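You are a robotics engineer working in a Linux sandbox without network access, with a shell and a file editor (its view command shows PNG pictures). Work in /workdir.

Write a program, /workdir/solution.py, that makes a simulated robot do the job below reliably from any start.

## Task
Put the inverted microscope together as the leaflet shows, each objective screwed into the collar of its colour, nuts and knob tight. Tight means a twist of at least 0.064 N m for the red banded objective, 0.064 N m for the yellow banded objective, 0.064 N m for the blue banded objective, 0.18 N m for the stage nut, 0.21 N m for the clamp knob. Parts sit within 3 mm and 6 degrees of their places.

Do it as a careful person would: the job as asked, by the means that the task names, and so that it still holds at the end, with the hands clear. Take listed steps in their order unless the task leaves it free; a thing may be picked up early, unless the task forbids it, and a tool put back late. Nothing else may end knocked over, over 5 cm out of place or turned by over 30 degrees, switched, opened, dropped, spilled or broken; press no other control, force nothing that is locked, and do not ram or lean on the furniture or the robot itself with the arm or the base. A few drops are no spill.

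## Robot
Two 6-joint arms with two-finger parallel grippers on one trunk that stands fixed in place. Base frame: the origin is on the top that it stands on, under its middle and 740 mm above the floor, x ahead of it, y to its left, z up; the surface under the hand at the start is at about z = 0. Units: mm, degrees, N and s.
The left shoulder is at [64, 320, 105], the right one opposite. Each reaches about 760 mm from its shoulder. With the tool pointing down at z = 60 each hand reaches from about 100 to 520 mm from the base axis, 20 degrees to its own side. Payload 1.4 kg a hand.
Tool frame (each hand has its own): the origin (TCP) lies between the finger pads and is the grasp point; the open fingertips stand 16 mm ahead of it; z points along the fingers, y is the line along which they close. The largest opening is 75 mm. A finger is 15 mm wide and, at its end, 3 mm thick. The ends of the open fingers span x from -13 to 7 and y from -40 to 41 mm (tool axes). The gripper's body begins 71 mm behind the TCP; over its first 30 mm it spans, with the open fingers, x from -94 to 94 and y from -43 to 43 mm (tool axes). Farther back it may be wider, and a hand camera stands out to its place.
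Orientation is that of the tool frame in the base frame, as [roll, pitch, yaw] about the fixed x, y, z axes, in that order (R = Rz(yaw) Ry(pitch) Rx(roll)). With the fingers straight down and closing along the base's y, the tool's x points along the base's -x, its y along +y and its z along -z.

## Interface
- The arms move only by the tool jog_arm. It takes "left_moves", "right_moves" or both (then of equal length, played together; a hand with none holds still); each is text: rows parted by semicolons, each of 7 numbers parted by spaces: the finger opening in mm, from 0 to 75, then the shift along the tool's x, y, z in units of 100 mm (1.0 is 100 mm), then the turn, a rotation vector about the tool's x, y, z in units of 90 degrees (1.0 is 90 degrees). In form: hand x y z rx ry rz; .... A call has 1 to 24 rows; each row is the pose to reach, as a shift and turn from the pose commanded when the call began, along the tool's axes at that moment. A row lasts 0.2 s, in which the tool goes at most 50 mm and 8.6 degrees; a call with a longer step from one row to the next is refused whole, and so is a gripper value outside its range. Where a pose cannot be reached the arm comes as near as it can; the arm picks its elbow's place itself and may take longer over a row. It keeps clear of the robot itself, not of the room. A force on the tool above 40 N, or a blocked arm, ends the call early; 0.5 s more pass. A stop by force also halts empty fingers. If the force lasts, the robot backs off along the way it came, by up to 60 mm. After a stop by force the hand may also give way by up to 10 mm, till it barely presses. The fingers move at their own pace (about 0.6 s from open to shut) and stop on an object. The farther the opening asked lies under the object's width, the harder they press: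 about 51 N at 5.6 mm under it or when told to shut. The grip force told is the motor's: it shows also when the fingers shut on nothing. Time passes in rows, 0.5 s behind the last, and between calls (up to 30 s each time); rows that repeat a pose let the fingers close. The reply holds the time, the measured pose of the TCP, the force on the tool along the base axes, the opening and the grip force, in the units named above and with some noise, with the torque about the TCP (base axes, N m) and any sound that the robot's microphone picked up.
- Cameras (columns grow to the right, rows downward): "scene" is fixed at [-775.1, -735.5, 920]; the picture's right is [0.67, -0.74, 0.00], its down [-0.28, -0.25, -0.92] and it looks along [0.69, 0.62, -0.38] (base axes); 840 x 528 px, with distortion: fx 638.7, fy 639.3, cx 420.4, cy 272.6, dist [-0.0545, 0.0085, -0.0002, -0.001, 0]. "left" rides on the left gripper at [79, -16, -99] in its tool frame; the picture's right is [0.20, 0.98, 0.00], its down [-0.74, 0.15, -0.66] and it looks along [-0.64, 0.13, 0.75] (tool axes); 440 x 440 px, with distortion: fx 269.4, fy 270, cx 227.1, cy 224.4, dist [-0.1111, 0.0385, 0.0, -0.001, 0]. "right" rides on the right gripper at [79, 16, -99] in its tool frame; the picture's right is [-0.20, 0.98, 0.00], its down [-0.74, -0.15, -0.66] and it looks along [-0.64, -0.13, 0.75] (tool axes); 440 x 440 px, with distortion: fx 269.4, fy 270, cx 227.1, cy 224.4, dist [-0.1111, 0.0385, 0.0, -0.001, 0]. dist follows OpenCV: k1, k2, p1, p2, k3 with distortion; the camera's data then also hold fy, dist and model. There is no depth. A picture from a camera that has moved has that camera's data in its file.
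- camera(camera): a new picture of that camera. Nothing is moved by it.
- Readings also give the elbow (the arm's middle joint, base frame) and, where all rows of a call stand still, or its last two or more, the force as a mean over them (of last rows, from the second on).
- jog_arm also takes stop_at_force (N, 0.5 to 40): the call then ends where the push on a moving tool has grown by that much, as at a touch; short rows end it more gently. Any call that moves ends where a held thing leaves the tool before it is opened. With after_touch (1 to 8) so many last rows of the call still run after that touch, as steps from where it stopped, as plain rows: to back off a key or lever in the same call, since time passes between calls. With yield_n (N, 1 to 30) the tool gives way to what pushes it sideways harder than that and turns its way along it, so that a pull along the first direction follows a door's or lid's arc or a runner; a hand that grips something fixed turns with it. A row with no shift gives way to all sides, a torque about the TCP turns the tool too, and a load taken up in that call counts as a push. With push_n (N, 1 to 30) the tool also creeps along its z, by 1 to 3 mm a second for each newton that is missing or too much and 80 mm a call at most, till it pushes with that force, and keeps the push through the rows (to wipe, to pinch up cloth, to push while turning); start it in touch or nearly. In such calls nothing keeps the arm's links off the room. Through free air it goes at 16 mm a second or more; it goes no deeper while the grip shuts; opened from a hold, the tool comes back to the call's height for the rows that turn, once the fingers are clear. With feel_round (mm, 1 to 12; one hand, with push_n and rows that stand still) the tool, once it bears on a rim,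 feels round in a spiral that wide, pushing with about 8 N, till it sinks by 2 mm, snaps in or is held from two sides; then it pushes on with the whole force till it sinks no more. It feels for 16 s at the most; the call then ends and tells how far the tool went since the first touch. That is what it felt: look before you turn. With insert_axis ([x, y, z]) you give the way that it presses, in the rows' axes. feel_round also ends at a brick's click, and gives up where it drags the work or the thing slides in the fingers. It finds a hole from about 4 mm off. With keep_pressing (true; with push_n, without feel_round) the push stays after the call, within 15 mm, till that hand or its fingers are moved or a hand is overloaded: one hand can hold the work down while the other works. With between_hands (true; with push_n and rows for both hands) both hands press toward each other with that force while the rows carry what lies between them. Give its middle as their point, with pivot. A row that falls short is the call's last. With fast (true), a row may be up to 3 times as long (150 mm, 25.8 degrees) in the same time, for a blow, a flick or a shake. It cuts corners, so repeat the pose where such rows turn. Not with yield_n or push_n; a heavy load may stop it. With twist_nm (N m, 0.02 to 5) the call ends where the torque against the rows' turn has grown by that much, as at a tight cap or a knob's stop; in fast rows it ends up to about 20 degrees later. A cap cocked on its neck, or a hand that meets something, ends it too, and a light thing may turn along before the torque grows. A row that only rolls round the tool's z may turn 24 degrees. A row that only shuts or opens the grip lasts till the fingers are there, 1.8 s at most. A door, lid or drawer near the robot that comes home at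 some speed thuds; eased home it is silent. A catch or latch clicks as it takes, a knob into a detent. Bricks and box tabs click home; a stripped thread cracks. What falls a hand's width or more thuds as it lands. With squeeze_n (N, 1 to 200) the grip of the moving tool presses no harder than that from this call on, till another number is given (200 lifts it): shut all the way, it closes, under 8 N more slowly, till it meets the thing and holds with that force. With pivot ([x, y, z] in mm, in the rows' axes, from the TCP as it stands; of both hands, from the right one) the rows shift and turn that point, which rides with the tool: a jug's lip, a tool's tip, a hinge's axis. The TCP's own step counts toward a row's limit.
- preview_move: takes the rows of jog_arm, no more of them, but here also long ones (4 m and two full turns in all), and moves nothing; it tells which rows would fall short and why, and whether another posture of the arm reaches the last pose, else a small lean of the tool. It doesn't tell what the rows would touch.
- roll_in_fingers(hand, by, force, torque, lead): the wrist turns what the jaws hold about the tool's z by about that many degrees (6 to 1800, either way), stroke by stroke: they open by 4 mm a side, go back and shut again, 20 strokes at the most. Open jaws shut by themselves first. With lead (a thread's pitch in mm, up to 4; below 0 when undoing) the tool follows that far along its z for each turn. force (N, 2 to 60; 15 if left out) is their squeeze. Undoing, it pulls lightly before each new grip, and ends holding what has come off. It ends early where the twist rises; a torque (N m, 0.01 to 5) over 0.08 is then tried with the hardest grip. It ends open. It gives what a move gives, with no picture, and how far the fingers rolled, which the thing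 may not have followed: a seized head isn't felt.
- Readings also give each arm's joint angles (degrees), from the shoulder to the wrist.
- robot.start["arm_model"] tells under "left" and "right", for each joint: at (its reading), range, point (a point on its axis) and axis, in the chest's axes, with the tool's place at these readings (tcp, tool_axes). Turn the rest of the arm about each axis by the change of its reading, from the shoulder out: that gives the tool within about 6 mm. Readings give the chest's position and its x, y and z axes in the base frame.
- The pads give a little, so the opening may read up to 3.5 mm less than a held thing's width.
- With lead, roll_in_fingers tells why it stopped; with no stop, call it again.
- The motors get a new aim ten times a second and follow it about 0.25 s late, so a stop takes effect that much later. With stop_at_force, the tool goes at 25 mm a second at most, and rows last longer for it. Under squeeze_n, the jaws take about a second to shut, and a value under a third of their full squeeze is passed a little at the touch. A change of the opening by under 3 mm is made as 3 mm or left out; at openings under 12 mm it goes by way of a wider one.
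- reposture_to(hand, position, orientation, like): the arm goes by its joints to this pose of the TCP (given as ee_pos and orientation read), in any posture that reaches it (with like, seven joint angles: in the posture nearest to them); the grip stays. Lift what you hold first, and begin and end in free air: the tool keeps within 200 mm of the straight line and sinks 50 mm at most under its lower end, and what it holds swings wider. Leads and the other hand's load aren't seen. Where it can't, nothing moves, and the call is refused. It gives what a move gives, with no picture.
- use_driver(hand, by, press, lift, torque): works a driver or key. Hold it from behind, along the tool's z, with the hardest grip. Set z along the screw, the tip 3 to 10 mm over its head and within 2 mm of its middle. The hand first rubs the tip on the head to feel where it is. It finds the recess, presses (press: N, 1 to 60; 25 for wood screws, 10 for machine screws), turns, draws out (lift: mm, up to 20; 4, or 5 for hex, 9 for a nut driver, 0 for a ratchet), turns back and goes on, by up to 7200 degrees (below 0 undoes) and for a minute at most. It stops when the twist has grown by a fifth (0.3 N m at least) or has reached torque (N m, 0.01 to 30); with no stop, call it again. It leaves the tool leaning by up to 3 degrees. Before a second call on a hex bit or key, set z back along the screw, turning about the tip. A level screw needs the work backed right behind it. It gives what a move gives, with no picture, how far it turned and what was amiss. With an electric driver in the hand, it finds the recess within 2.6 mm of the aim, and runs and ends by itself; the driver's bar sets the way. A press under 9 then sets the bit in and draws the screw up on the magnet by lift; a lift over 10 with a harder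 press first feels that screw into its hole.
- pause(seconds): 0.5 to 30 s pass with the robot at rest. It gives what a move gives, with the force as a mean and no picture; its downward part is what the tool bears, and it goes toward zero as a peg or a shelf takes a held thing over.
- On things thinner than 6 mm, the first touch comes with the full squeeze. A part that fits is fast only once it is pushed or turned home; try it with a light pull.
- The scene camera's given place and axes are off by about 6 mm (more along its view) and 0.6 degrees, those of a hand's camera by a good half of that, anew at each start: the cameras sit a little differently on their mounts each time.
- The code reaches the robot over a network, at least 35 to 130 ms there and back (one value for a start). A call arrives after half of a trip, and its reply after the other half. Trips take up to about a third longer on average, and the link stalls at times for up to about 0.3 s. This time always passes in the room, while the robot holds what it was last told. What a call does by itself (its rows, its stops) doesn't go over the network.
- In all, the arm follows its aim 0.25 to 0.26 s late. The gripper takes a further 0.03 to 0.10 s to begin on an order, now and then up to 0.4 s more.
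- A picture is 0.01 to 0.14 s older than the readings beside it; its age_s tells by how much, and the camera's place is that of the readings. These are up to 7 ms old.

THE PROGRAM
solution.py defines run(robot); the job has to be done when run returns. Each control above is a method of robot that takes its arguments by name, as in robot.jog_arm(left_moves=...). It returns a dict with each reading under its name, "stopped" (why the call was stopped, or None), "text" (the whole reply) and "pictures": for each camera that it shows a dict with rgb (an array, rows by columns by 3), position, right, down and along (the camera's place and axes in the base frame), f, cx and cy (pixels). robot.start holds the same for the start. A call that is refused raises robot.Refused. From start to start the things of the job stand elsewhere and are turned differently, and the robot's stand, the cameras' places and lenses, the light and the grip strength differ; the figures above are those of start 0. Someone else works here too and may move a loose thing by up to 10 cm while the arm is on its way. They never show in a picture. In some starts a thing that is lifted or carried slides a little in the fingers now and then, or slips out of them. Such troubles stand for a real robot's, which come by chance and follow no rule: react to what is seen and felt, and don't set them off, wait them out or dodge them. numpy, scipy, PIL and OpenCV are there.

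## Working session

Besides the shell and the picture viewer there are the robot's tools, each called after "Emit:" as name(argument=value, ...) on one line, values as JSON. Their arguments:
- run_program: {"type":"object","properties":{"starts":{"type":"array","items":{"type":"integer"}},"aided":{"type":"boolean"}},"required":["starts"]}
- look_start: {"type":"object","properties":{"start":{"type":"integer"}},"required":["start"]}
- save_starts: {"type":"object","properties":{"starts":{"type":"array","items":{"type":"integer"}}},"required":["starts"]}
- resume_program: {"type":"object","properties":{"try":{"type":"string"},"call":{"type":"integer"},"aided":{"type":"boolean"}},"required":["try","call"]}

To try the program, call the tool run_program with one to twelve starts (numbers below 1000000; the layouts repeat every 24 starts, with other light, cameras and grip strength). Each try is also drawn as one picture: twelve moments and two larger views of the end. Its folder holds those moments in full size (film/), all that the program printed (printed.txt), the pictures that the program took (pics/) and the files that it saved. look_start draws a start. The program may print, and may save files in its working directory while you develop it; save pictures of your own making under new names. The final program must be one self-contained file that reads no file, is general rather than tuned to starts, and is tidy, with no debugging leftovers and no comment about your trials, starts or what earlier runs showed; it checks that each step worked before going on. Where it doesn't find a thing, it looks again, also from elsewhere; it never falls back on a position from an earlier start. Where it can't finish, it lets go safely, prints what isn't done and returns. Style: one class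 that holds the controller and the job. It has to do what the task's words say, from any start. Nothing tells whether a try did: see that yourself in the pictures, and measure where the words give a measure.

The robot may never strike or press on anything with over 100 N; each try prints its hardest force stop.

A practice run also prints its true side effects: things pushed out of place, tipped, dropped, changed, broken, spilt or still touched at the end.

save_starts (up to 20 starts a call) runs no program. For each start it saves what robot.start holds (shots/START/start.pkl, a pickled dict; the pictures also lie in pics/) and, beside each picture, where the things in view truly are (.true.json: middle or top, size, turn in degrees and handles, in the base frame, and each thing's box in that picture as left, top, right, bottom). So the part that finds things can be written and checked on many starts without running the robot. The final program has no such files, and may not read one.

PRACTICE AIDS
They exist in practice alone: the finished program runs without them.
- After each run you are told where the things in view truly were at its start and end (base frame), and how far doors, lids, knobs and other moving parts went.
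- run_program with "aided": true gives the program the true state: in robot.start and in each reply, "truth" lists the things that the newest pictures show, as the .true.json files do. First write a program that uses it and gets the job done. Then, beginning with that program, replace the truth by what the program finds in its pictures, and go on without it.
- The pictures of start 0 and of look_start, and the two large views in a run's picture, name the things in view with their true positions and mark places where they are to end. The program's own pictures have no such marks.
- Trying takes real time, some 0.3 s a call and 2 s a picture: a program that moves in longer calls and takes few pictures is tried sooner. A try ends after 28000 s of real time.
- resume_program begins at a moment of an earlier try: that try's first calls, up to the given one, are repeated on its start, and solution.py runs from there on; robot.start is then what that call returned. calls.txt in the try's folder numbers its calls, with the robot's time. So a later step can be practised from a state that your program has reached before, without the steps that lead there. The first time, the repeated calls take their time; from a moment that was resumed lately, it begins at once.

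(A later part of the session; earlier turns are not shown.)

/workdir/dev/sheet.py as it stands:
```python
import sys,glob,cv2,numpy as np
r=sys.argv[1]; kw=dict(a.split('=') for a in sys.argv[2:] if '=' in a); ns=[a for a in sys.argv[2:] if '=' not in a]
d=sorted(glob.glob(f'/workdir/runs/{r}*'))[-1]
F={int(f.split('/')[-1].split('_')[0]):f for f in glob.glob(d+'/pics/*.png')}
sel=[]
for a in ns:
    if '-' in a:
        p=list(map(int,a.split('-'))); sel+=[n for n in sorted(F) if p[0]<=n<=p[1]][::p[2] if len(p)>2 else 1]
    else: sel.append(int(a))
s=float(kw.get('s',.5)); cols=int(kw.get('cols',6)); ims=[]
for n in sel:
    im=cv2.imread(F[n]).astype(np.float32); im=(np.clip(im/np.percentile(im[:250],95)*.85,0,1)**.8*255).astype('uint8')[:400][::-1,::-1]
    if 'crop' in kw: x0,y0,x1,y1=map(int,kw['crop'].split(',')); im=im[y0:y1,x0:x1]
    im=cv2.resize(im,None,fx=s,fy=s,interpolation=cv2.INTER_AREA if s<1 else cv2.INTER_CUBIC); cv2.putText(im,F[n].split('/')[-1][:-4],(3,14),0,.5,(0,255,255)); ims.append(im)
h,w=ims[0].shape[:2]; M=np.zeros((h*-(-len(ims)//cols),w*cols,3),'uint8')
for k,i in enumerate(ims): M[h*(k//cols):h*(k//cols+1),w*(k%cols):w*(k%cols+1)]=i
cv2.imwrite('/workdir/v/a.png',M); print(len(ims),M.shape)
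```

Emit:
run_program(starts=[92,129,114,115,116,117,118,119,120,121,122,123])

```text
start 92: the program ran to its end; ended at 1834 s after 849 calls; force stops 0; side effects: none; picture: runs/059_start92/film.png
truly, at the start (base frame, mm): microscope stand middle [252.0, 300.0, 66.0], turned -85.0 degrees; nosepiece middle [126.0, 527.0, 13.0], turned -69.0 degrees; stage plate middle [261.0, 10.0, 5.0], turned -72.0 degrees; dish ring middle [357.0, 508.0, 9.0], turned -98.0 degrees; culture dish middle [308.0, -142.0, 7.0], turned -73.0 degrees; lamp pillar middle [370.0, -148.0, 91.0], turned -78.0 degrees; lamp arm middle [457.0, -75.0, 11.0], turned -80.0 degrees; condenser middle [433.0, 513.0, 24.0], turned -72.0 degrees; light filter middle [199.0, -130.0, 7.0], turned -120.0 degrees; lamp housing middle [518.0, 572.0, 25.0], turned -92.0 degrees; eyepiece middle [439.0, 577.0, 27.0], turned -105.0 degrees; eyecup middle [335.0, 620.0, 10.0], turned -53.0 degrees; eyepiece middle [546.0, 654.0, 27.0], turned -75.0 degrees; eyecup middle [479.0, 672.0, 10.0], turned -75.0 degrees; red banded objective middle [229.0, 629.0, 17.0], turned -103.0 degrees; yellow banded objective middle [280.0, 536.0, 20.0], turned -69.0 degrees
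truly, at the end (base frame, mm): microscope stand middle [252.0, 300.0, 66.0], turned -85.0 degrees; nosepiece middle [255.0, 264.0, 65.0], turned -88.0 degrees; stage plate middle [253.0, 291.0, 115.0], turned -85.0 degrees; dish ring middle [254.0, 291.0, 122.0], turned -115.0 degrees; culture dish middle [253.0, 290.0, 132.0], turned -63.0 degrees; lamp pillar middle [262.0, 180.0, 141.0], turned -85.0 degrees; lamp arm middle [257.0, 240.0, 206.0], turned -86.0 degrees; condenser middle [254.0, 292.0, 198.0], turned -139.0 degrees; lamp housing middle [254.0, 293.0, 235.0], turned -123.0 degrees; eyepiece middle [274.0, 435.0, 126.0], turned -99.0 degrees; eyecup middle [273.0, 447.0, 150.0], turned -38.0 degrees; eyepiece middle [210.0, 430.0, 126.0], turned -43.0 degrees; eyecup middle [209.0, 442.0, 150.0], turned -52.0 degrees; stage nut middle [197.0, 220.0, 127.0], turned -122.0 degrees; stage nut middle [309.0, 364.0, 127.0], turned -102.0 degrees; clamp knob middle [262.0, 181.0, 225.0], turned 144.0 degrees
The red objective is tight: the wrist reads 0.25 N m.
The yellow objective is tight: the wrist reads 0.33 N m.
The blue objective is tight: the wrist reads 0.24 N m.
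The stage nut 1 is tight: the wrist reads 0.33 N m.
The stage nut 2 is tight: the wrist reads 0.33 N m.
Trouble: the lamp pillar is not where it was.
The clamp knob is tight: the wrist reads 0.36 N m.
The microscope is put together.

start 129: the program ran to its end; ended at 1850 s after 898 calls; force stops 0; side effects: none; picture: runs/059_start129/film.png
truly, at the start (base frame, mm): microscope stand middle [265.0, 272.0, 66.0], turned -95.0 degrees; nosepiece middle [212.0, 536.0, 13.0], turned -74.0 degrees; stage plate middle [287.0, -4.0, 5.0], turned -95.0 degrees; dish ring middle [369.0, 525.0, 9.0], turned -78.0 degrees; culture dish middle [332.0, -128.0, 7.0], turned -69.0 degrees; lamp pillar middle [340.0, -182.0, 91.0], turned -84.0 degrees; lamp arm middle [467.0, -80.0, 11.0], turned -73.0 degrees; condenser middle [449.0, 513.0, 24.0], turned -92.0 degrees; light filter middle [172.0, -84.0, 7.0], turned -91.0 degrees; lamp housing middle [456.0, 584.0, 25.0], turned -109.0 degrees; eyepiece middle [296.0, 640.0, 27.0], turned -101.0 degrees; eyecup middle [384.0, 627.0, 10.0], turned -101.0 degrees; eyepiece middle [547.0, 612.0, 27.0], turned -92.0 degrees; eyecup middle [411.0, 698.0, 10.0], turned -99.0 degrees; red banded objective middle [111.0, 593.0, 17.0], turned -58.0 degrees; yellow banded objective middle [246.0, 686.0, 20.0], turned -127.0 degrees
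truly, at the end (base frame, mm): microscope stand middle [265.0, 272.0, 66.0], turned -95.0 degrees; nosepiece middle [261.0, 236.0, 65.0], turned -97.0 degrees; stage plate middle [263.0, 264.0, 115.0], turned -95.0 degrees; dish ring middle [264.0, 264.0, 122.0], turned -109.0 degrees; culture dish middle [264.0, 264.0, 132.0], turned -13.0 degrees; lamp pillar middle [254.0, 152.0, 141.0], turned 85.0 degrees; lamp arm middle [259.0, 212.0, 206.0], turned -95.0 degrees; condenser middle [265.0, 264.0, 198.0], turned -115.0 degrees; lamp housing middle [265.0, 264.0, 235.0], turned -144.0 degrees; eyepiece middle [245.0, 408.0, 126.0], turned -102.0 degrees; eyecup middle [310.0, 414.0, 150.0], turned -98.0 degrees; eyepiece middle [309.0, 402.0, 126.0], turned -78.0 degrees; eyecup middle [246.0, 419.0, 150.0], turned -84.0 degrees; blue banded objective middle [236.0, 225.0, 83.0], turned -134.0 degrees; stage nut middle [332.0, 326.0, 127.0], turned -139.0 degrees; stage nut middle [196.0, 202.0, 127.0], turned -123.0 degrees
The red objective is tight: the wrist reads 0.25 N m.
The yellow objective is tight: the wrist reads 0.37 N m.
The blue objective is tight: the wrist reads 0.33 N m.
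The stage nut 1 is tight: the wrist reads 0.38 N m.
Trouble: the arm could not follow its path.
The stage nut 2 is tight: the wrist reads 0.34 N m.
The clamp knob is tight: the wrist reads 0.38 N m.
The microscope is put together.

start 114: the program ran to its end; ended at 1659 s after 783 calls; force stops 0; side effects: none; picture: runs/059_start114/film.png
truly, at the start (base frame, mm): microscope stand middle [321.0, 273.0, 66.0], turned -87.0 degrees; nosepiece middle [187.0, 527.0, 13.0], turned -83.0 degrees; stage plate middle [203.0, 2.0, 5.0], turned -81.0 degrees; dish ring middle [397.0, 500.0, 9.0], turned -90.0 degrees; culture dish middle [425.0, -148.0, 7.0], turned -122.0 degrees; lamp pillar middle [382.0, -45.0, 91.0], turned -77.0 degrees; lamp arm middle [522.0, -73.0, 11.0], turned -105.0 degrees; condenser middle [527.0, 503.0, 24.0], turned -64.0 degrees; light filter middle [82.0, -113.0, 7.0], turned -84.0 degrees; lamp housing middle [505.0, 606.0, 25.0], turned -85.0 degrees; eyepiece middle [326.0, 592.0, 27.0], turned -67.0 degrees; eyecup middle [385.0, 636.0, 10.0], turned -107.0 degrees; eyepiece middle [571.0, 667.0, 27.0], turned -70.0 degrees; eyecup middle [331.0, 731.0, 10.0], turned -96.0 degrees; red banded objective middle [176.0, 616.0, 17.0], turned -90.0 degrees; yellow banded objective middle [247.0, 701.0, 20.0], turned -113.0 degrees
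truly, at the end (base frame, mm): microscope stand middle [321.0, 273.0, 66.0], turned -87.0 degrees; nosepiece middle [323.0, 237.0, 65.0], turned -89.0 degrees; stage plate middle [321.0, 265.0, 115.0], turned -87.0 degrees; dish ring middle [321.0, 265.0, 122.0], turned -128.0 degrees; culture dish middle [322.0, 265.0, 132.0], turned -106.0 degrees; lamp pillar middle [328.0, 153.0, 141.0], turned -87.0 degrees; lamp arm middle [325.0, 213.0, 206.0], turned -87.0 degrees; lamp housing middle [323.0, 265.0, 235.0], turned -138.0 degrees; eyepiece middle [345.0, 408.0, 126.0], turned -85.0 degrees; eyecup middle [345.0, 419.0, 150.0], turned -101.0 degrees; eyepiece middle [282.0, 404.0, 126.0], turned -51.0 degrees; eyecup middle [281.0, 416.0, 150.0], turned -107.0 degrees; stage nut middle [380.0, 336.0, 127.0], turned -72.0 degrees; stage nut middle [263.0, 194.0, 127.0], turned 156.0 degrees; clamp knob middle [328.0, 153.0, 225.0], turned 174.0 degrees; tube cap middle [311.0, -675.0, 227.0], turned 25.0 degrees
The red objective is tight: the wrist reads 0.40 N m.
The yellow objective is tight: the wrist reads 0.24 N m.
The blue objective is tight: the wrist reads 0.28 N m.
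The stage nut 1 is tight: the wrist reads 0.40 N m.
The stage nut 2 is tight: the wrist reads 0.38 N m.
The clamp knob is tight: the wrist reads 0.38 N m.
The microscope is put together.

start 115: the program ran to its end; ended at 1869 s after 874 calls; force stops 0; side effects: none; picture: runs/059_start115/film.png
truly, at the start (base frame, mm): microscope stand middle [314.0, 278.0, 66.0], turned -85.0 degrees; nosepiece middle [192.0, 523.0, 13.0], turned -57.0 degrees; stage plate middle [276.0, -15.0, 5.0], turned -89.0 degrees; culture dish middle [229.0, -145.0, 7.0], turned -88.0 degrees; lamp pillar middle [371.0, -168.0, 91.0], turned -79.0 degrees; lamp arm middle [551.0, -49.0, 11.0], turned -67.0 degrees; condenser middle [423.0, 526.0, 24.0], turned -82.0 degrees; light filter middle [162.0, -6.0, 7.0], turned -59.0 degrees; lamp housing middle [478.0, 615.0, 25.0], turned -86.0 degrees; eyepiece middle [309.0, 586.0, 27.0], turned -104.0 degrees; eyecup middle [351.0, 639.0, 10.0], turned -91.0 degrees; eyepiece middle [460.0, 692.0, 27.0], turned -121.0 degrees; eyecup middle [397.0, 709.0, 10.0], turned -101.0 degrees; red banded objective middle [165.0, 649.0, 17.0], turned -112.0 degrees; yellow banded objective middle [271.0, 637.0, 20.0], turned -80.0 degrees; blue banded objective middle [179.0, 709.0, 23.0], turned -65.0 degrees
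truly, at the end (base frame, mm): microscope stand middle [314.0, 278.0, 66.0], turned -85.0 degrees; nosepiece middle [317.0, 242.0, 65.0], turned -87.0 degrees; stage plate middle [315.0, 269.0, 115.0], turned -85.0 degrees; dish ring middle [315.0, 269.0, 122.0], turned -102.0 degrees; culture dish middle [315.0, 268.0, 132.0], turned -34.0 degrees; lamp pillar middle [324.0, 158.0, 141.0], turned -85.0 degrees; lamp arm middle [320.0, 218.0, 206.0], turned -85.0 degrees; lamp housing middle [316.0, 271.0, 235.0], turned -134.0 degrees; eyepiece middle [272.0, 408.0, 126.0], turned -92.0 degrees; eyecup middle [271.0, 420.0, 150.0], turned -82.0 degrees; eyepiece middle [335.0, 413.0, 126.0], turned -123.0 degrees; eyecup middle [334.0, 425.0, 150.0], turned -103.0 degrees; stage nut middle [259.0, 197.0, 127.0], turned -130.0 degrees; clamp knob middle [324.0, 158.0, 225.0], turned 151.0 degrees; tube cap middle [272.0, -679.0, 227.0], turned -22.0 degrees; tube cap middle [311.0, -675.0, 227.0], turned 25.0 degrees
The red objective is tight: the wrist reads 0.26 N m.
The yellow objective is tight: the wrist reads 0.23 N m.
The blue objective is tight: the wrist reads 0.29 N m.
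The stage nut 1 is tight: the wrist reads 0.37 N m.
The stage nut 2 is tight: the wrist reads 0.33 N m.
The clamp knob is tight: the wrist reads 0.40 N m.
The microscope is put together.

start 116: the program ran to its end; ended at 2016 s after 951 calls; force stops 0; side effects: none; picture: runs/059_start116/film.png
truly, at the start (base frame, mm): microscope stand middle [252.0, 300.0, 66.0], turned -85.0 degrees; nosepiece middle [126.0, 527.0, 13.0], turned -69.0 degrees; stage plate middle [261.0, 10.0, 5.0], turned -72.0 degrees; dish ring middle [357.0, 508.0, 9.0], turned -98.0 degrees; culture dish middle [308.0, -142.0, 7.0], turned -73.0 degrees; lamp pillar middle [370.0, -148.0, 91.0], turned -78.0 degrees; lamp arm middle [457.0, -75.0, 11.0], turned -80.0 degrees; condenser middle [433.0, 513.0, 24.0], turned -72.0 degrees; light filter middle [199.0, -130.0, 7.0], turned -120.0 degrees; lamp housing middle [518.0, 572.0, 25.0], turned -92.0 degrees; eyepiece middle [439.0, 577.0, 27.0], turned -105.0 degrees; eyecup middle [335.0, 620.0, 10.0], turned -53.0 degrees; eyepiece middle [546.0, 654.0, 27.0], turned -75.0 degrees; eyecup middle [479.0, 672.0, 10.0], turned -75.0 degrees; red banded objective middle [229.0, 629.0, 17.0], turned -103.0 degrees; yellow banded objective middle [280.0, 536.0, 20.0], turned -69.0 degrees
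truly, at the end (base frame, mm): microscope stand middle [252.0, 300.0, 66.0], turned -85.0 degrees; nosepiece middle [255.0, 264.0, 65.0], turned -88.0 degrees; stage plate middle [254.0, 291.0, 115.0], turned -85.0 degrees; dish ring middle [254.0, 291.0, 122.0], turned -107.0 degrees; culture dish middle [254.0, 292.0, 132.0], turned -22.0 degrees; lamp pillar middle [262.0, 180.0, 141.0], turned 95.0 degrees; lamp arm middle [258.0, 240.0, 206.0], turned -85.0 degrees; lamp housing middle [254.0, 293.0, 235.0], turned -129.0 degrees; eyepiece middle [273.0, 436.0, 126.0], turned -85.0 degrees; eyecup middle [272.0, 447.0, 150.0], turned -37.0 degrees; eyepiece middle [210.0, 430.0, 126.0], turned -37.0 degrees; eyecup middle [209.0, 442.0, 150.0], turned -38.0 degrees; stage nut middle [197.0, 220.0, 127.0], turned -154.0 degrees; stage nut middle [309.0, 364.0, 127.0], turned -95.0 degrees; clamp knob middle [262.0, 181.0, 225.0], turned 137.0 degrees; tube cap middle [272.0, -679.0, 227.0], turned -22.0 degrees
Trouble: a part slipped out of the fingers.
The red objective is tight: the wrist reads 0.23 N m.
The yellow objective is tight: the wrist reads 0.29 N m.
The blue objective is tight: the wrist reads 0.27 N m.
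The stage nut 1 is tight: the wrist reads 0.37 N m.
Trouble: the stage nut is not where it was.
The stage nut 2 is tight: the wrist reads 0.39 N m.
The clamp knob is tight: the wrist reads 0.37 N m.
Trouble: the eyecup 1 does not sit well.
The microscope is put together.

start 117: the program ran to its end; ended at 1690 s after 820 calls; force stops 0; side effects: none; picture: runs/059_start117/film.png
truly, at the start (base frame, mm): microscope stand middle [310.0, 307.0, 66.0], turned -77.0 degrees; nosepiece middle [204.0, 544.0, 13.0], turned -89.0 degrees; stage plate middle [243.0, 15.0, 5.0], turned -113.0 degrees; dish ring middle [325.0, 558.0, 9.0], turned -96.0 degrees; culture dish middle [197.0, -124.0, 7.0], turned -87.0 degrees; lamp pillar middle [335.0, -134.0, 91.0], turned -93.0 degrees; lamp arm middle [467.0, -92.0, 11.0], turned -109.0 degrees; condenser middle [440.0, 521.0, 24.0], turned -94.0 degrees; light filter middle [110.0, -130.0, 7.0], turned -109.0 degrees; lamp housing middle [564.0, 557.0, 25.0], turned -87.0 degrees; eyepiece middle [256.0, 654.0, 27.0], turned -77.0 degrees; eyecup middle [420.0, 589.0, 10.0], turned -103.0 degrees; eyepiece middle [480.0, 655.0, 27.0], turned -73.0 degrees; eyecup middle [350.0, 626.0, 10.0], turned -85.0 degrees; red banded objective middle [116.0, 627.0, 17.0], turned -61.0 degrees; yellow banded objective middle [206.0, 672.0, 20.0], turned -106.0 degrees
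truly, at the end (base frame, mm): microscope stand middle [310.0, 307.0, 66.0], turned -77.0 degrees; nosepiece middle [318.0, 271.0, 65.0], turned -79.0 degrees; stage plate middle [312.0, 298.0, 115.0], turned -77.0 degrees; dish ring middle [312.0, 297.0, 122.0], turned -126.0 degrees; culture dish middle [313.0, 298.0, 132.0], turned -20.0 degrees; lamp pillar middle [336.0, 189.0, 141.0], turned -77.0 degrees; lamp arm middle [324.0, 248.0, 206.0], turned -78.0 degrees; condenser middle [313.0, 299.0, 198.0], turned -99.0 degrees; lamp housing middle [313.0, 300.0, 235.0], turned -91.0 degrees; eyepiece middle [250.0, 429.0, 126.0], turned -83.0 degrees; eyecup middle [310.0, 455.0, 150.0], turned -77.0 degrees; eyepiece middle [312.0, 443.0, 126.0], turned -61.0 degrees; eyecup middle [247.0, 441.0, 150.0], turned -70.0 degrees; stage nut middle [266.0, 219.0, 127.0], turned 175.0 degrees; stage nut middle [357.0, 378.0, 127.0], turned -69.0 degrees; clamp knob middle [336.0, 189.0, 225.0], turned 172.0 degrees
The red objective is tight: the wrist reads 0.23 N m.
The yellow objective is tight: the wrist reads 0.30 N m.
The blue objective is tight: the wrist reads 0.30 N m.
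Trouble: the stage nut is not where it was.
The stage nut 1 is tight: the wrist reads 0.37 N m.
The stage nut 2 is tight: the wrist reads 0.38 N m.
The clamp knob is tight: the wrist reads 0.41 N m.
The microscope is put together.

start 118: the program ran to its end; ended at 1656 s after 800 calls; force stops 0; side effects: none; picture: runs/059_start118/film.png
truly, at the start (base frame, mm): microscope stand middle [302.0, 297.0, 66.0], turned -106.0 degrees; nosepiece middle [237.0, 539.0, 13.0], turned -97.0 degrees; stage plate middle [215.0, 8.0, 5.0], turned -92.0 degrees; dish ring middle [356.0, 526.0, 9.0], turned -54.0 degrees; lamp pillar middle [346.0, -180.0, 91.0], turned -120.0 degrees; lamp arm middle [388.0, -59.0, 11.0], turned -100.0 degrees; condenser middle [522.0, 516.0, 24.0], turned -79.0 degrees; light filter middle [127.0, -111.0, 7.0], turned -94.0 degrees; lamp housing middle [481.0, 591.0, 25.0], turned -92.0 degrees; eyepiece middle [263.0, 622.0, 27.0], turned -101.0 degrees; eyecup middle [383.0, 605.0, 10.0], turned -95.0 degrees; eyepiece middle [561.0, 592.0, 27.0], turned -102.0 degrees; eyecup middle [416.0, 703.0, 10.0], turned -91.0 degrees; red banded objective middle [215.0, 626.0, 17.0], turned -95.0 degrees; yellow banded objective middle [264.0, 690.0, 20.0], turned -115.0 degrees; blue banded objective middle [91.0, 592.0, 23.0], turned -83.0 degrees
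truly, at the end (base frame, mm): microscope stand middle [302.0, 297.0, 66.0], turned -106.0 degrees; nosepiece middle [292.0, 262.0, 65.0], turned -108.0 degrees; stage plate middle [300.0, 289.0, 115.0], turned -106.0 degrees; dish ring middle [300.0, 289.0, 122.0], turned -69.0 degrees; culture dish middle [299.0, 288.0, 132.0], turned 14.0 degrees; lamp pillar middle [268.0, 182.0, 141.0], turned -106.0 degrees; lamp arm middle [285.0, 240.0, 206.0], turned -107.0 degrees; condenser middle [301.0, 290.0, 198.0], turned -102.0 degrees; lamp housing middle [301.0, 290.0, 235.0], turned -131.0 degrees; eyepiece middle [308.0, 434.0, 126.0], turned -122.0 degrees; eyecup middle [374.0, 427.0, 150.0], turned -91.0 degrees; eyepiece middle [370.0, 416.0, 126.0], turned -110.0 degrees; eyecup middle [312.0, 445.0, 150.0], turned -94.0 degrees; blue banded objective middle [264.0, 257.0, 83.0], turned 176.0 degrees; stage nut middle [378.0, 337.0, 127.0], turned -100.0 degrees; stage nut middle [221.0, 242.0, 127.0], turned -99.0 degrees
The red objective is tight: the wrist reads 0.30 N m.
The yellow objective is tight: the wrist reads 0.25 N m.
The blue objective is tight: the wrist reads 0.28 N m.
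The stage nut 1 is tight: the wrist reads 0.41 N m.
The stage nut 2 is tight: the wrist reads 0.35 N m.
The clamp knob is tight: the wrist reads 0.36 N m.
The microscope is put together.

start 119: the program ran to its end; ended at 1818 s after 885 calls; force stops 0; side effects: none; picture: runs/059_start119/film.png
truly, at the start (base frame, mm): microscope stand middle [279.0, 291.0, 66.0], turned -109.0 degrees; nosepiece middle [124.0, 521.0, 13.0], turned -94.0 degrees; stage plate middle [257.0, 12.0, 5.0], turned -96.0 degrees; culture dish middle [249.0, -131.0, 7.0], turned -87.0 degrees; lamp pillar middle [269.0, -182.0, 91.0], turned -86.0 degrees; lamp arm middle [408.0, -65.0, 11.0], turned -110.0 degrees; condenser middle [424.0, 521.0, 24.0], turned -98.0 degrees; light filter middle [124.0, -137.0, 7.0], turned -116.0 degrees; lamp housing middle [496.0, 579.0, 25.0], turned -105.0 degrees; eyepiece middle [295.0, 617.0, 27.0], turned -125.0 degrees; eyepiece middle [447.0, 716.0, 27.0], turned -103.0 degrees; eyecup middle [354.0, 640.0, 10.0], turned -92.0 degrees; red banded objective middle [209.0, 496.0, 17.0], turned -107.0 degrees; yellow banded objective middle [240.0, 684.0, 20.0], turned -116.0 degrees; blue banded objective middle [95.0, 664.0, 23.0], turned -115.0 degrees; stage nut middle [447.0, 149.0, 7.0], turned -111.0 degrees
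truly, at the end (base frame, mm): microscope stand middle [279.0, 291.0, 66.0], turned -109.0 degrees; nosepiece middle [267.0, 256.0, 65.0], turned -111.0 degrees; stage plate middle [276.0, 283.0, 115.0], turned -109.0 degrees; dish ring middle [277.0, 283.0, 122.0], turned -126.0 degrees; culture dish middle [277.0, 283.0, 132.0], turned -27.0 degrees; lamp pillar middle [239.0, 177.0, 141.0], turned 71.0 degrees; lamp arm middle [260.0, 234.0, 206.0], turned -109.0 degrees; lamp housing middle [277.0, 283.0, 235.0], turned -140.0 degrees; eyepiece middle [292.0, 427.0, 126.0], turned -141.0 degrees; eyecup middle [296.0, 438.0, 150.0], turned -69.0 degrees; eyepiece middle [353.0, 406.0, 126.0], turned -126.0 degrees; eyecup middle [357.0, 417.0, 150.0], turned -110.0 degrees; blue banded objective middle [239.0, 252.0, 83.0], turned 157.0 degrees; stage nut middle [195.0, 239.0, 127.0], turned -147.0 degrees; clamp knob middle [240.0, 177.0, 225.0], turned -177.0 degrees; tube cap middle [311.0, -675.0, 227.0], turned 25.0 degrees
Trouble: the red objective is not where it was.
The red objective is tight: the wrist reads 0.36 N m.
The yellow objective is tight: the wrist reads 0.30 N m.
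The blue objective is tight: the wrist reads 0.29 N m.
The stage nut 1 is tight: the wrist reads 0.34 N m.
The stage nut 2 is tight: the wrist reads 0.37 N m.
The clamp knob is tight: the wrist reads 0.36 N m.
The microscope is put together.

start 120: the program ran to its end; ended at 1746 s after 842 calls; force stops 0; side effects: none; picture: runs/059_start120/film.png
truly, at the start (base frame, mm): microscope stand middle [330.0, 290.0, 66.0], turned -82.0 degrees; nosepiece middle [195.0, 531.0, 13.0], turned -90.0 degrees; stage plate middle [195.0, 22.0, 5.0], turned -100.0 degrees; dish ring middle [379.0, 525.0, 9.0], turned -89.0 degrees; culture dish middle [370.0, -114.0, 7.0], turned -116.0 degrees; lamp pillar middle [320.0, -25.0, 91.0], turned -54.0 degrees; lamp arm middle [468.0, -80.0, 11.0], turned -101.0 degrees; condenser middle [492.0, 531.0, 24.0], turned -72.0 degrees; light filter middle [197.0, -142.0, 7.0], turned -65.0 degrees; lamp housing middle [477.0, 617.0, 25.0], turned -86.0 degrees; eyepiece middle [267.0, 634.0, 27.0], turned -112.0 degrees; eyecup middle [380.0, 619.0, 10.0], turned -108.0 degrees; eyepiece middle [536.0, 681.0, 27.0], turned -124.0 degrees; eyecup middle [424.0, 692.0, 10.0], turned -65.0 degrees; red banded objective middle [107.0, 511.0, 17.0], turned -103.0 degrees; yellow banded objective middle [216.0, 670.0, 20.0], turned -78.0 degrees
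truly, at the end (base frame, mm): microscope stand middle [330.0, 290.0, 66.0], turned -82.0 degrees; nosepiece middle [335.0, 253.0, 65.0], turned -85.0 degrees; stage plate middle [331.0, 281.0, 115.0], turned -82.0 degrees; dish ring middle [331.0, 282.0, 122.0], turned -119.0 degrees; culture dish middle [331.0, 282.0, 132.0], turned -103.0 degrees; lamp pillar middle [346.0, 170.0, 141.0], turned -82.0 degrees; lamp arm middle [338.0, 230.0, 206.0], turned -83.0 degrees; condenser middle [332.0, 282.0, 198.0], turned -90.0 degrees; lamp housing middle [333.0, 282.0, 235.0], turned -135.0 degrees; eyepiece middle [344.0, 426.0, 126.0], turned -120.0 degrees; eyecup middle [343.0, 437.0, 150.0], turned -103.0 degrees; eyepiece middle [281.0, 417.0, 126.0], turned -117.0 degrees; eyecup middle [280.0, 429.0, 150.0], turned -47.0 degrees; yellow banded objective middle [360.0, 242.0, 80.0], turned -154.0 degrees; stage nut middle [384.0, 356.0, 127.0], turned -57.0 degrees; stage nut middle [279.0, 206.0, 127.0], turned -82.0 degrees
The red objective is tight: the wrist reads 0.30 N m.
The yellow objective is tight: the wrist reads 0.28 N m.
The blue objective is tight: the wrist reads 0.22 N m.
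The stage nut 1 is tight: the wrist reads 0.37 N m.
The stage nut 2 is tight: the wrist reads 0.35 N m.
Trouble: the lamp arm is not where it was.
The clamp knob is tight: the wrist reads 0.42 N m.
The microscope is put together.

start 121: the program ran to its end; ended at 1919 s after 750 calls; force stops 0; side effects: none; picture: runs/059_start121/film.png
truly, at the start (base frame, mm): microscope stand middle [336.0, 305.0, 66.0], turned -79.0 degrees; nosepiece middle [139.0, 532.0, 13.0], turned -116.0 degrees; stage plate middle [223.0, 2.0, 5.0], turned -76.0 degrees; dish ring middle [330.0, 556.0, 9.0], turned -88.0 degrees; culture dish middle [313.0, -176.0, 7.0], turned -77.0 degrees; lamp pillar middle [368.0, -62.0, 91.0], turned -91.0 degrees; lamp arm middle [450.0, -73.0, 11.0], turned -84.0 degrees; condenser middle [445.0, 525.0, 24.0], turned -90.0 degrees; light filter middle [93.0, -78.0, 7.0], turned -92.0 degrees; lamp housing middle [447.0, 596.0, 25.0], turned -104.0 degrees; eyepiece middle [234.0, 592.0, 27.0], turned -98.0 degrees; eyecup middle [303.0, 633.0, 10.0], turned -117.0 degrees; eyepiece middle [535.0, 581.0, 27.0], turned -86.0 degrees; eyecup middle [386.0, 727.0, 10.0], turned -119.0 degrees; red banded objective middle [250.0, 499.0, 17.0], turned -114.0 degrees; yellow banded objective middle [150.0, 633.0, 20.0], turned -118.0 degrees
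truly, at the end (base frame, mm): microscope stand middle [336.0, 305.0, 66.0], turned -79.0 degrees; nosepiece middle [244.0, 505.0, 25.0], turned -102.0 degrees; stage plate middle [223.0, 2.0, 5.0], turned -76.0 degrees; dish ring middle [330.0, 556.0, 9.0], turned -88.0 degrees; lamp pillar middle [368.0, -62.0, 91.0], turned -91.0 degrees; lamp arm middle [450.0, -73.0, 11.0], turned -84.0 degrees; condenser middle [445.0, 525.0, 24.0], turned -90.0 degrees; light filter middle [93.0, -78.0, 7.0], turned -92.0 degrees; lamp housing middle [447.0, 596.0, 25.0], turned -104.0 degrees; eyepiece middle [234.0, 592.0, 27.0], turned -98.0 degrees; eyecup middle [303.0, 633.0, 10.0], turned -117.0 degrees; eyepiece middle [535.0, 581.0, 27.0], turned -86.0 degrees; eyecup middle [386.0, 727.0, 10.0], turned -119.0 degrees; yellow banded objective middle [150.0, 633.0, 20.0], turned -118.0 degrees; blue banded objective middle [195.0, 697.0, 23.0], turned -91.0 degrees; stage nut middle [385.0, 33.0, 7.0], turned -96.0 degrees
Trouble: a part slipped out of the fingers.
Trouble: the nosepiece cannot be found.
Trouble: the nosepiece cannot be found.
Trouble: the nosepiece cannot be found.
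Trouble: the nosepiece cannot be found.
Trouble: the nosepiece cannot be found.
Trouble: the nosepiece cannot be found.
Trouble: the nosepiece cannot be found.
Trouble: the nosepiece cannot be found.
Trouble: the nosepiece cannot be found.
Trouble: the nosepiece cannot be found.
Trouble: the nosepiece cannot be found.
Trouble: the nosepiece cannot be found.
Trouble: the nosepiece cannot be found.
Not done: nosepiece, red objective, yellow objective, blue objective, stage plate, stage nut 1, stage nut 2, dish ring, culture dish, lamp pillar, lamp arm, clamp knob, condenser, light filter, lamp housing, eyepiece 1, eyepiece 2, eyecup 1, eyecup 2.

start 122: the program ran to its end; ended at 2398 s after 810 calls; force stops 0; side effects: none; picture: runs/059_start122/film.png
truly, at the start (base frame, mm): microscope stand middle [308.0, 295.0, 66.0], turned -74.0 degrees; nosepiece middle [220.0, 548.0, 13.0], turned -81.0 degrees; stage plate middle [211.0, 1.0, 5.0], turned -75.0 degrees; dish ring middle [320.0, 509.0, 9.0], turned -87.0 degrees; culture dish middle [205.0, -155.0, 7.0], turned -83.0 degrees; lamp pillar middle [380.0, -172.0, 91.0], turned -114.0 degrees; lamp arm middle [457.0, -85.0, 11.0], turned -100.0 degrees; condenser middle [442.0, 538.0, 24.0], turned -110.0 degrees; light filter middle [341.0, -39.0, 7.0], turned -109.0 degrees; lamp housing middle [494.0, 618.0, 25.0], turned -119.0 degrees; eyepiece middle [322.0, 606.0, 27.0], turned -129.0 degrees; eyecup middle [424.0, 605.0, 10.0], turned -98.0 degrees; eyepiece middle [461.0, 693.0, 27.0], turned -99.0 degrees; eyecup middle [349.0, 680.0, 10.0], turned -115.0 degrees; red banded objective middle [273.0, 658.0, 17.0], turned -84.0 degrees; yellow banded objective middle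 [270.0, 699.0, 20.0], turned -100.0 degrees
truly, at the end (base frame, mm): microscope stand middle [308.0, 295.0, 66.0], turned -74.0 degrees; stage plate middle [272.0, 21.0, 13.0], turned -101.0 degrees; dish ring middle [320.0, 509.0, 9.0], turned -87.0 degrees; lamp pillar middle [380.0, -172.0, 91.0], turned -114.0 degrees; lamp arm middle [457.0, -86.0, 11.0], turned -100.0 degrees; condenser middle [442.0, 538.0, 24.0], turned -110.0 degrees; lamp housing middle [494.0, 618.0, 25.0], turned -119.0 degrees; eyepiece middle [322.0, 606.0, 27.0], turned -129.0 degrees; eyecup middle [424.0, 605.0, 10.0], turned -98.0 degrees; eyepiece middle [461.0, 693.0, 27.0], turned -99.0 degrees; eyecup middle [349.0, 680.0, 10.0], turned -115.0 degrees; yellow banded objective middle [345.0, 252.0, 80.0], turned 178.0 degrees; blue banded objective middle [297.0, 240.0, 83.0], turned -133.0 degrees; clamp knob middle [217.0, 678.0, 8.0], turned -94.0 degrees; tube cap middle [272.0, -679.0, 227.0], turned -22.0 degrees; centrifuge tube middle [311.0, -675.0, 168.0], turned 25.0 degrees
The red objective is tight: the wrist reads 0.33 N m.
The yellow objective is tight: the wrist reads 0.23 N m.
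The blue objective is tight: the wrist reads 0.26 N m.
Trouble: a part slipped out of the fingers.
Trouble: the stage plate is not where it was.
Trouble: the stage plate is not where it was.
Trouble: the stage plate is not where it was.
Trouble: the fingers missed the stage plate.
Trouble: the stage plate cannot be found.
Trouble: the stage plate cannot be found.
Trouble: the stage plate cannot be found.
Trouble: the stage plate cannot be found.
Trouble: the stage plate cannot be found.
Trouble: the stage plate cannot be found.
Trouble: the stage plate cannot be found.
Trouble: the stage plate cannot be found.
Trouble: the stage plate cannot be found.
Not done: stage plate, stage nut 1, stage nut 2, dish ring, culture dish, lamp pillar, lamp arm, clamp knob, condenser, light filter, lamp housing, eyepiece 1, eyepiece 2, eyecup 1, eyecup 2.

start 123: the program ran to its end; ended at 2128 s after 965 calls; force stops 0; side effects: none; picture: runs/059_start123/film.png
truly, at the start (base frame, mm): microscope stand middle [297.0, 296.0, 66.0], turned -102.0 degrees; nosepiece middle [207.0, 545.0, 13.0], turned -90.0 degrees; stage plate middle [220.0, 2.0, 5.0], turned -105.0 degrees; dish ring middle [309.0, 535.0, 9.0], turned -111.0 degrees; culture dish middle [368.0, -53.0, 7.0], turned -124.0 degrees; lamp pillar middle [372.0, -163.0, 91.0], turned -103.0 degrees; lamp arm middle [483.0, -75.0, 11.0], turned -86.0 degrees; condenser middle [433.0, 518.0, 24.0], turned -104.0 degrees; light filter middle [158.0, -154.0, 7.0], turned -95.0 degrees; lamp housing middle [540.0, 592.0, 25.0], turned -94.0 degrees; eyepiece middle [267.0, 644.0, 27.0], turned -66.0 degrees; eyecup middle [425.0, 614.0, 10.0], turned -72.0 degrees; eyepiece middle [533.0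, 665.0, 27.0], turned -79.0 degrees; eyecup middle [359.0, 709.0, 10.0], turned -79.0 degrees; red banded objective middle [153.0, 624.0, 17.0], turned -130.0 degrees; yellow banded objective middle [254.0, 699.0, 20.0], turned -95.0 degrees
truly, at the end (base frame, mm): microscope stand middle [297.0, 296.0, 66.0], turned -102.0 degrees; nosepiece middle [289.0, 261.0, 65.0], turned -104.0 degrees; stage plate middle [295.0, 287.0, 115.0], turned -102.0 degrees; dish ring middle [296.0, 287.0, 122.0], turned -150.0 degrees; culture dish middle [295.0, 287.0, 132.0], turned -72.0 degrees; lamp pillar middle [272.0, 179.0, 141.0], turned -102.0 degrees; lamp arm middle [285.0, 238.0, 206.0], turned -102.0 degrees; condenser middle [296.0, 288.0, 198.0], turned -100.0 degrees; lamp housing middle [296.0, 288.0, 235.0], turned -117.0 degrees; eyepiece middle [293.0, 433.0, 126.0], turned -78.0 degrees; eyecup middle [358.0, 431.0, 150.0], turned -61.0 degrees; eyepiece middle [356.0, 420.0, 126.0], turned -79.0 degrees; eyecup middle [296.0, 445.0, 150.0], turned -84.0 degrees; yellow banded objective middle [309.0, 241.0, 80.0], turned 179.0 degrees; blue banded objective middle [262.0, 253.0, 83.0], turned -147.0 degrees; stage nut middle [370.0, 341.0, 127.0], turned -74.0 degrees
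The red objective is tight: the wrist reads 0.22 N m.
The yellow objective is tight: the wrist reads 0.30 N m.
The blue objective is tight: the wrist reads 0.26 N m.
The stage nut 1 is tight: the wrist reads 0.34 N m.
The stage nut 2 is tight: the wrist reads 0.32 N m.
Trouble: the lamp pillar is not where it was.
Trouble: the lamp pillar is not where it was.
Trouble: the lamp pillar is not where it was.
Trouble: the lamp pillar is not where it was.
Trouble: the lamp pillar is not where it was.
The clamp knob is tight: the wrist reads 0.37 N m.
Trouble: the eyecup is not where it was.
The microscope is put together.
```

```bash
cd /workdir; cp solution.py dev/solution_059.py; cmp solution.py runs/059_start121/solution.py && echo same; ls runs | tail -3; cd dev; python3 sheet.py 059_start121 20-110 s=.5 cols=8; cp ../v/a.png ../v/s121.png; python3 sheet.py 059_start122 200-420-2 s=.5 cols=8; cp ../v/a.png ../v/s122.png; sed -n '88,152p' ../src/b_see.py
```

```text
same
059_start123
059_start129
059_start92
27 (800, 1760, 3)
39 (1000, 1760, 3)
# Travelling heights before and after the tall things are found.
HIGH, LOW = 195, 62
# Heights at which a fallen part can lie: the table, the stand's deck and the stage plate.
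LEVELS = (0, 50, 120)

# The postures in which things can rest. Each has a model of its own, the part's pose in it,
# and the posture that is a quarter turn nearer to upright.
POSTURES = {kind: Record(part=kind, rest=np.eye(4), nearer=None) for kind in MODELS}
# Upright and upside down, by each other: from afar the two look much the same.
LOOK_ALIKE = {}


def add_posture(kind, part, rest, nearer):
    POSTURES[kind], MODELS[kind] = Record(part=part, rest=rest, nearer=nearer), moved(MODELS[part], rest)


def on_its_side(part, along, height, width, slant=0., roll=0, ends=(), **softness):
    """A lying part is gripped some way along its axis, which is at some height there and may slant; or endwise.

    `ends` are other places along it, with their widths, for when its middle is hemmed in.
    """
    kind, tip, half = part + (' on its edge' if roll else ' on its side'), max(height - 8.5, 2), MODELS[part].centre[2]
    add_posture(kind, part, shift(Z, height) @ spin(Y, slant - 90) @ pose(-along * Z, roll * Z), part)
    GRIPS[kind] = [grip_at(tip, width, ALONG, skew=skew, handicap=1.2 * abs(skew), **softness) for skew in (0, 25, -25)]
    GRIPS[kind] += [grip_at(tip, girth, [90 - 90 * side], side * (along - place), cant=cant, slack=9, handicap=40)
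                    for place, girth in ends for side in (1, -1) for cant in (0, 18, -18)[:1 if half > 30 else 3]]
    if half < 30:
        askew = min(25, 250 / half)
        GRIPS[kind] += [grip_at(tip, width, ALONG, skew=skew, cant=cant, slack=9, handicap=30 + abs(skew), **softness)
                        for cant in (18, -18) for skew in (0, 25, -25)]
        GRIPS[kind] += [grip_at(tip, 2 * half, [90 * side], ahead, side * (half - along), skew=skew, slack=16 - abs(ahead),
                                handicap=20 + 2 * abs(ahead) + abs(skew), squeeze=20)
                        for side in (1, -1) for ahead, skew in ((0, 0), *grid((5, -5), (0, askew, -askew)))]
    PERIOD[kind] = 360


def upside_down(part, height, width, **softness):
    kind = part + ' upside down'
    add_posture(kind, part, shift(Z, 2 * MODELS[part].centre[2]) @ spin(Y, 180), part + ' on its side')
    GRIPS[kind] = [grip_at(max(height - 8.5, 2), width, **softness)]
    LOOK_ALIKE[part], LOOK_ALIKE[kind] = kind, part


on_its_side('red objective', 19, 11.3, 22.5, ends=[(8, 22.5)])
on_its_side('yellow objective', 22, 11.3, 22.5, ends=[(8, 22.5)])
on_its_side('blue objective', 26, 11.3, 22.5, ends=[(8, 22.5), (35, 22.5)])
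on_its_side('stage nut', 11, 13, 26)
on_its_side('dish ring', 13, 29, 58)
on_its_side('clamp knob', 12, 16, 32)
on_its_side('lamp pillar', 112, 13, 32, ends=[(55, 32)])
on_its_side('lamp pillar', 112, 16, 26, roll=90, ends=[(55, 26)])
on_its_side('condenser', 42, 20.5, 39.7, 8.9)
on_its_side('light filter', 11, 15.8, 31.6, squeeze=20)
on_its_side('lamp housing', 32, 24.8, 49.5, ends=[(10, 49.5)])
on_its_side('eyepiece', 36, 14.9, 29.7, ends=[(7, 22.6), (22, 29.7)])
on_its_side('eyecup', 17, 19.2, 38, 10.2, squeeze=7, squash=24)
upside_down('stage nut', 10.5, 26)
upside_down('dish ring', 10.5, 58)
upside_down('clamp knob', 11, 32)
upside_down('condenser', 30, 29.5)
upside_down('light filter', 11, 31.6, squeeze=20)
upside_down('lamp housing', 30, 49.5)
upside_down('eyepiece', 24, 29.7)
upside_down('eyecup', 17, 32.8, squeeze=7, squash=19)
```

View /workdir/v/s121.png

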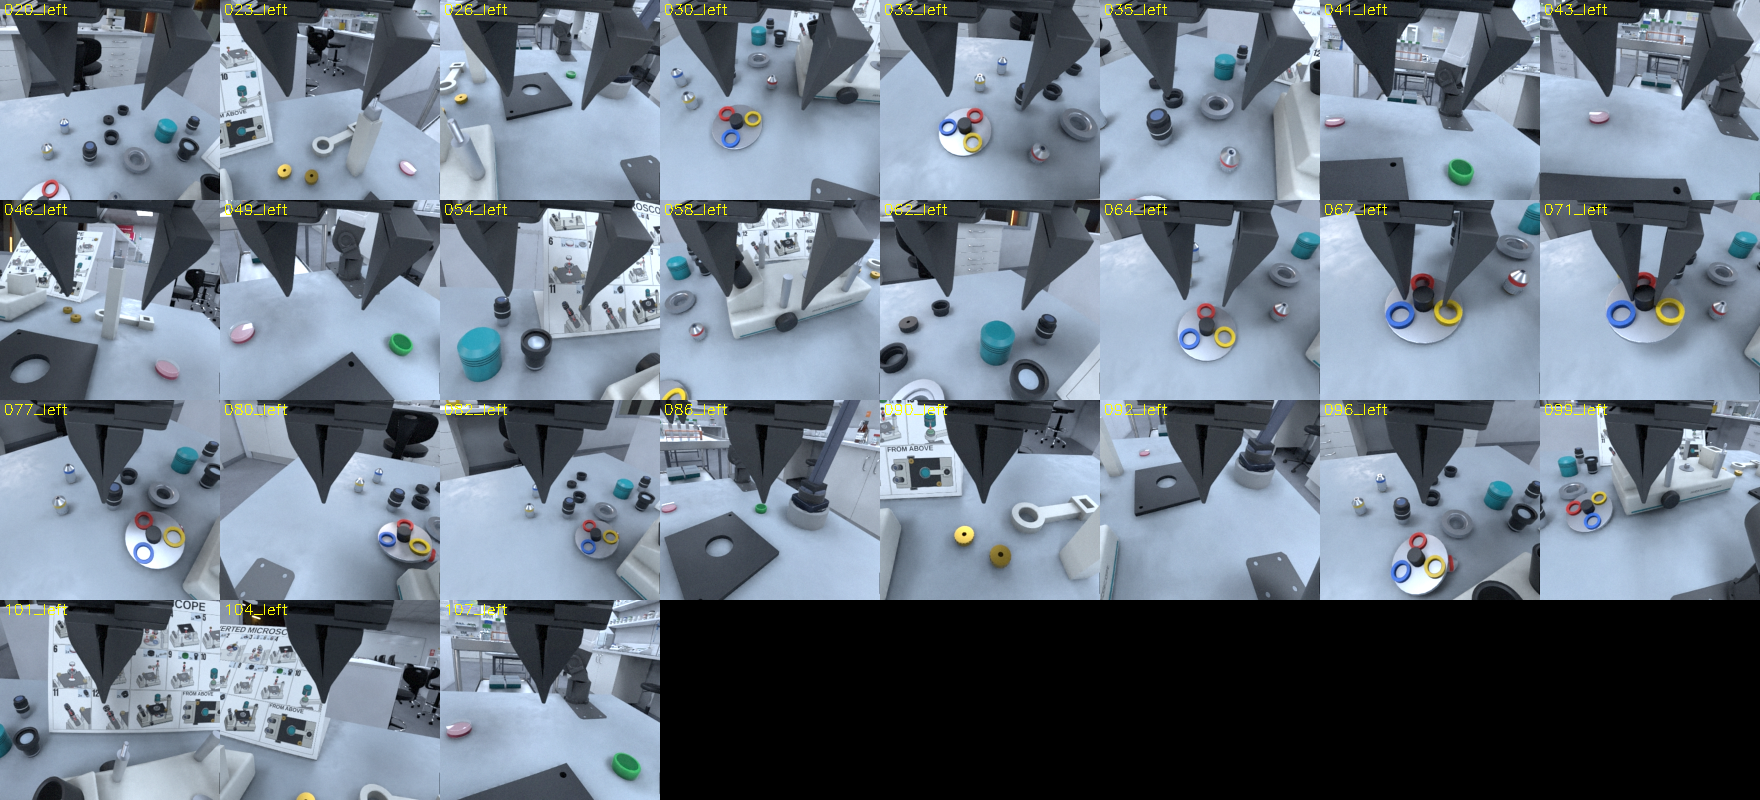

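View /workdir/v/s122.png

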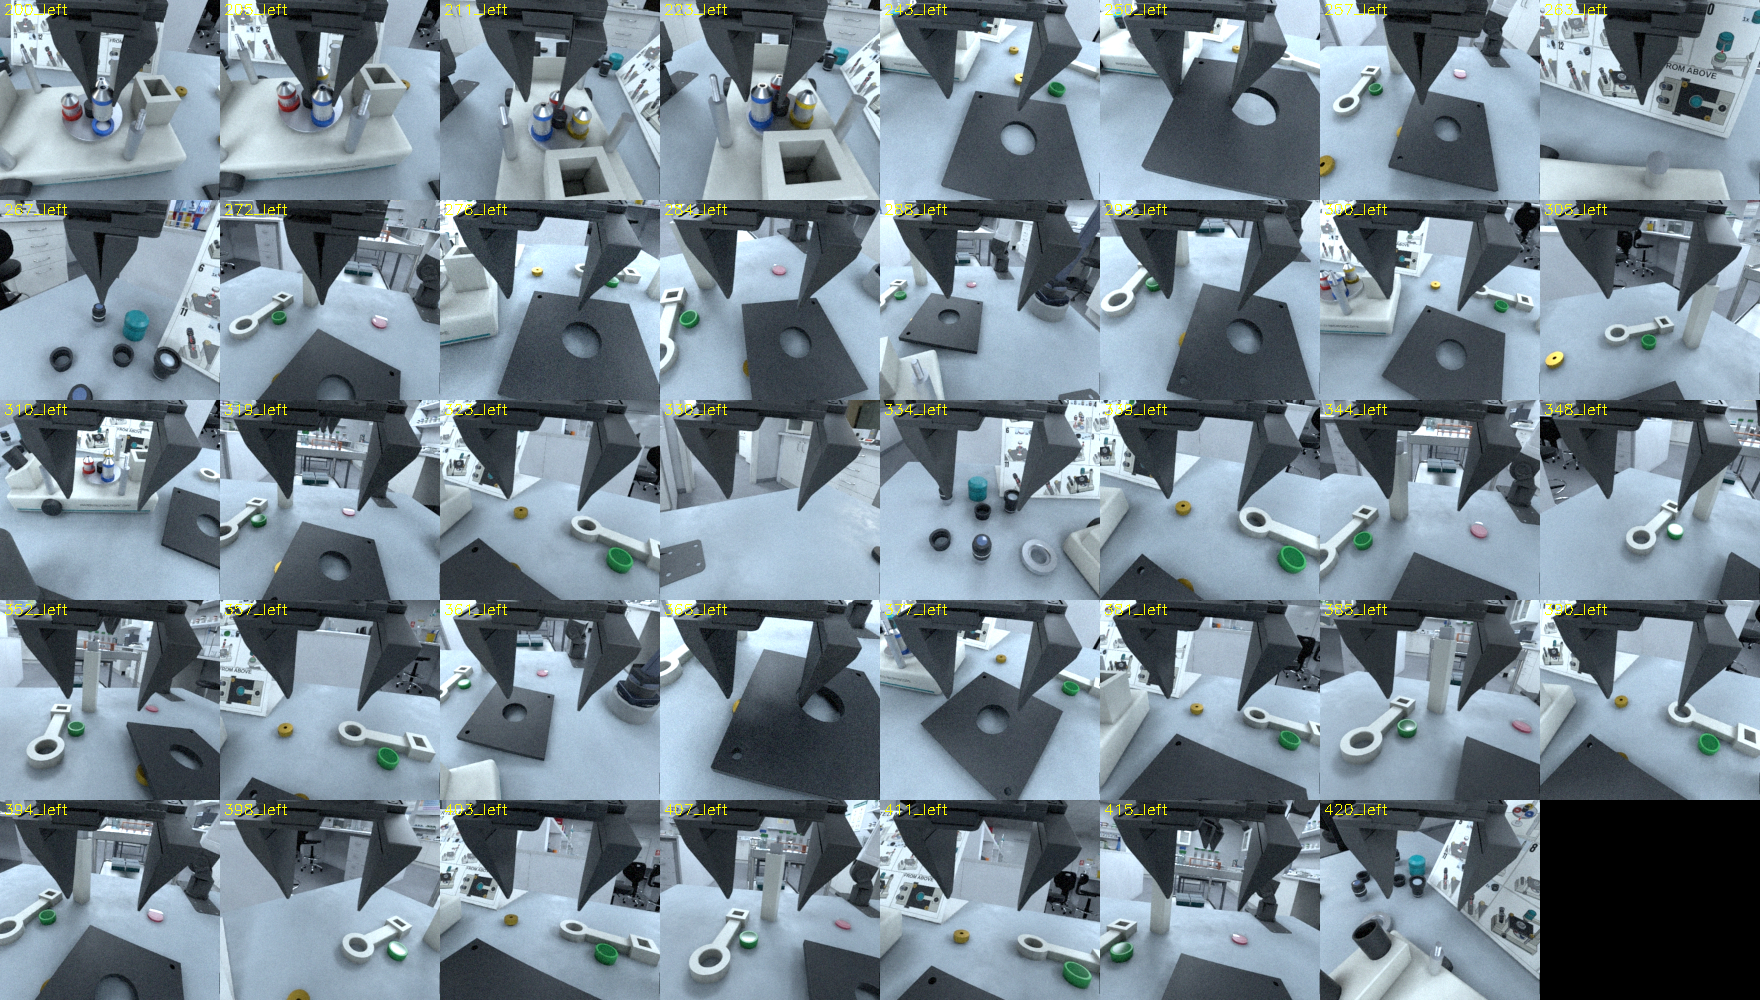

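Emit:
save_starts(starts=[121,122])

```text
shots/121: start.pkl, pics/000_scene.true.json, pics/000_right.true.json, pics/000_left.true.json
shots/122: start.pkl, pics/000_scene.true.json, pics/000_right.true.json, pics/000_left.true.json
```

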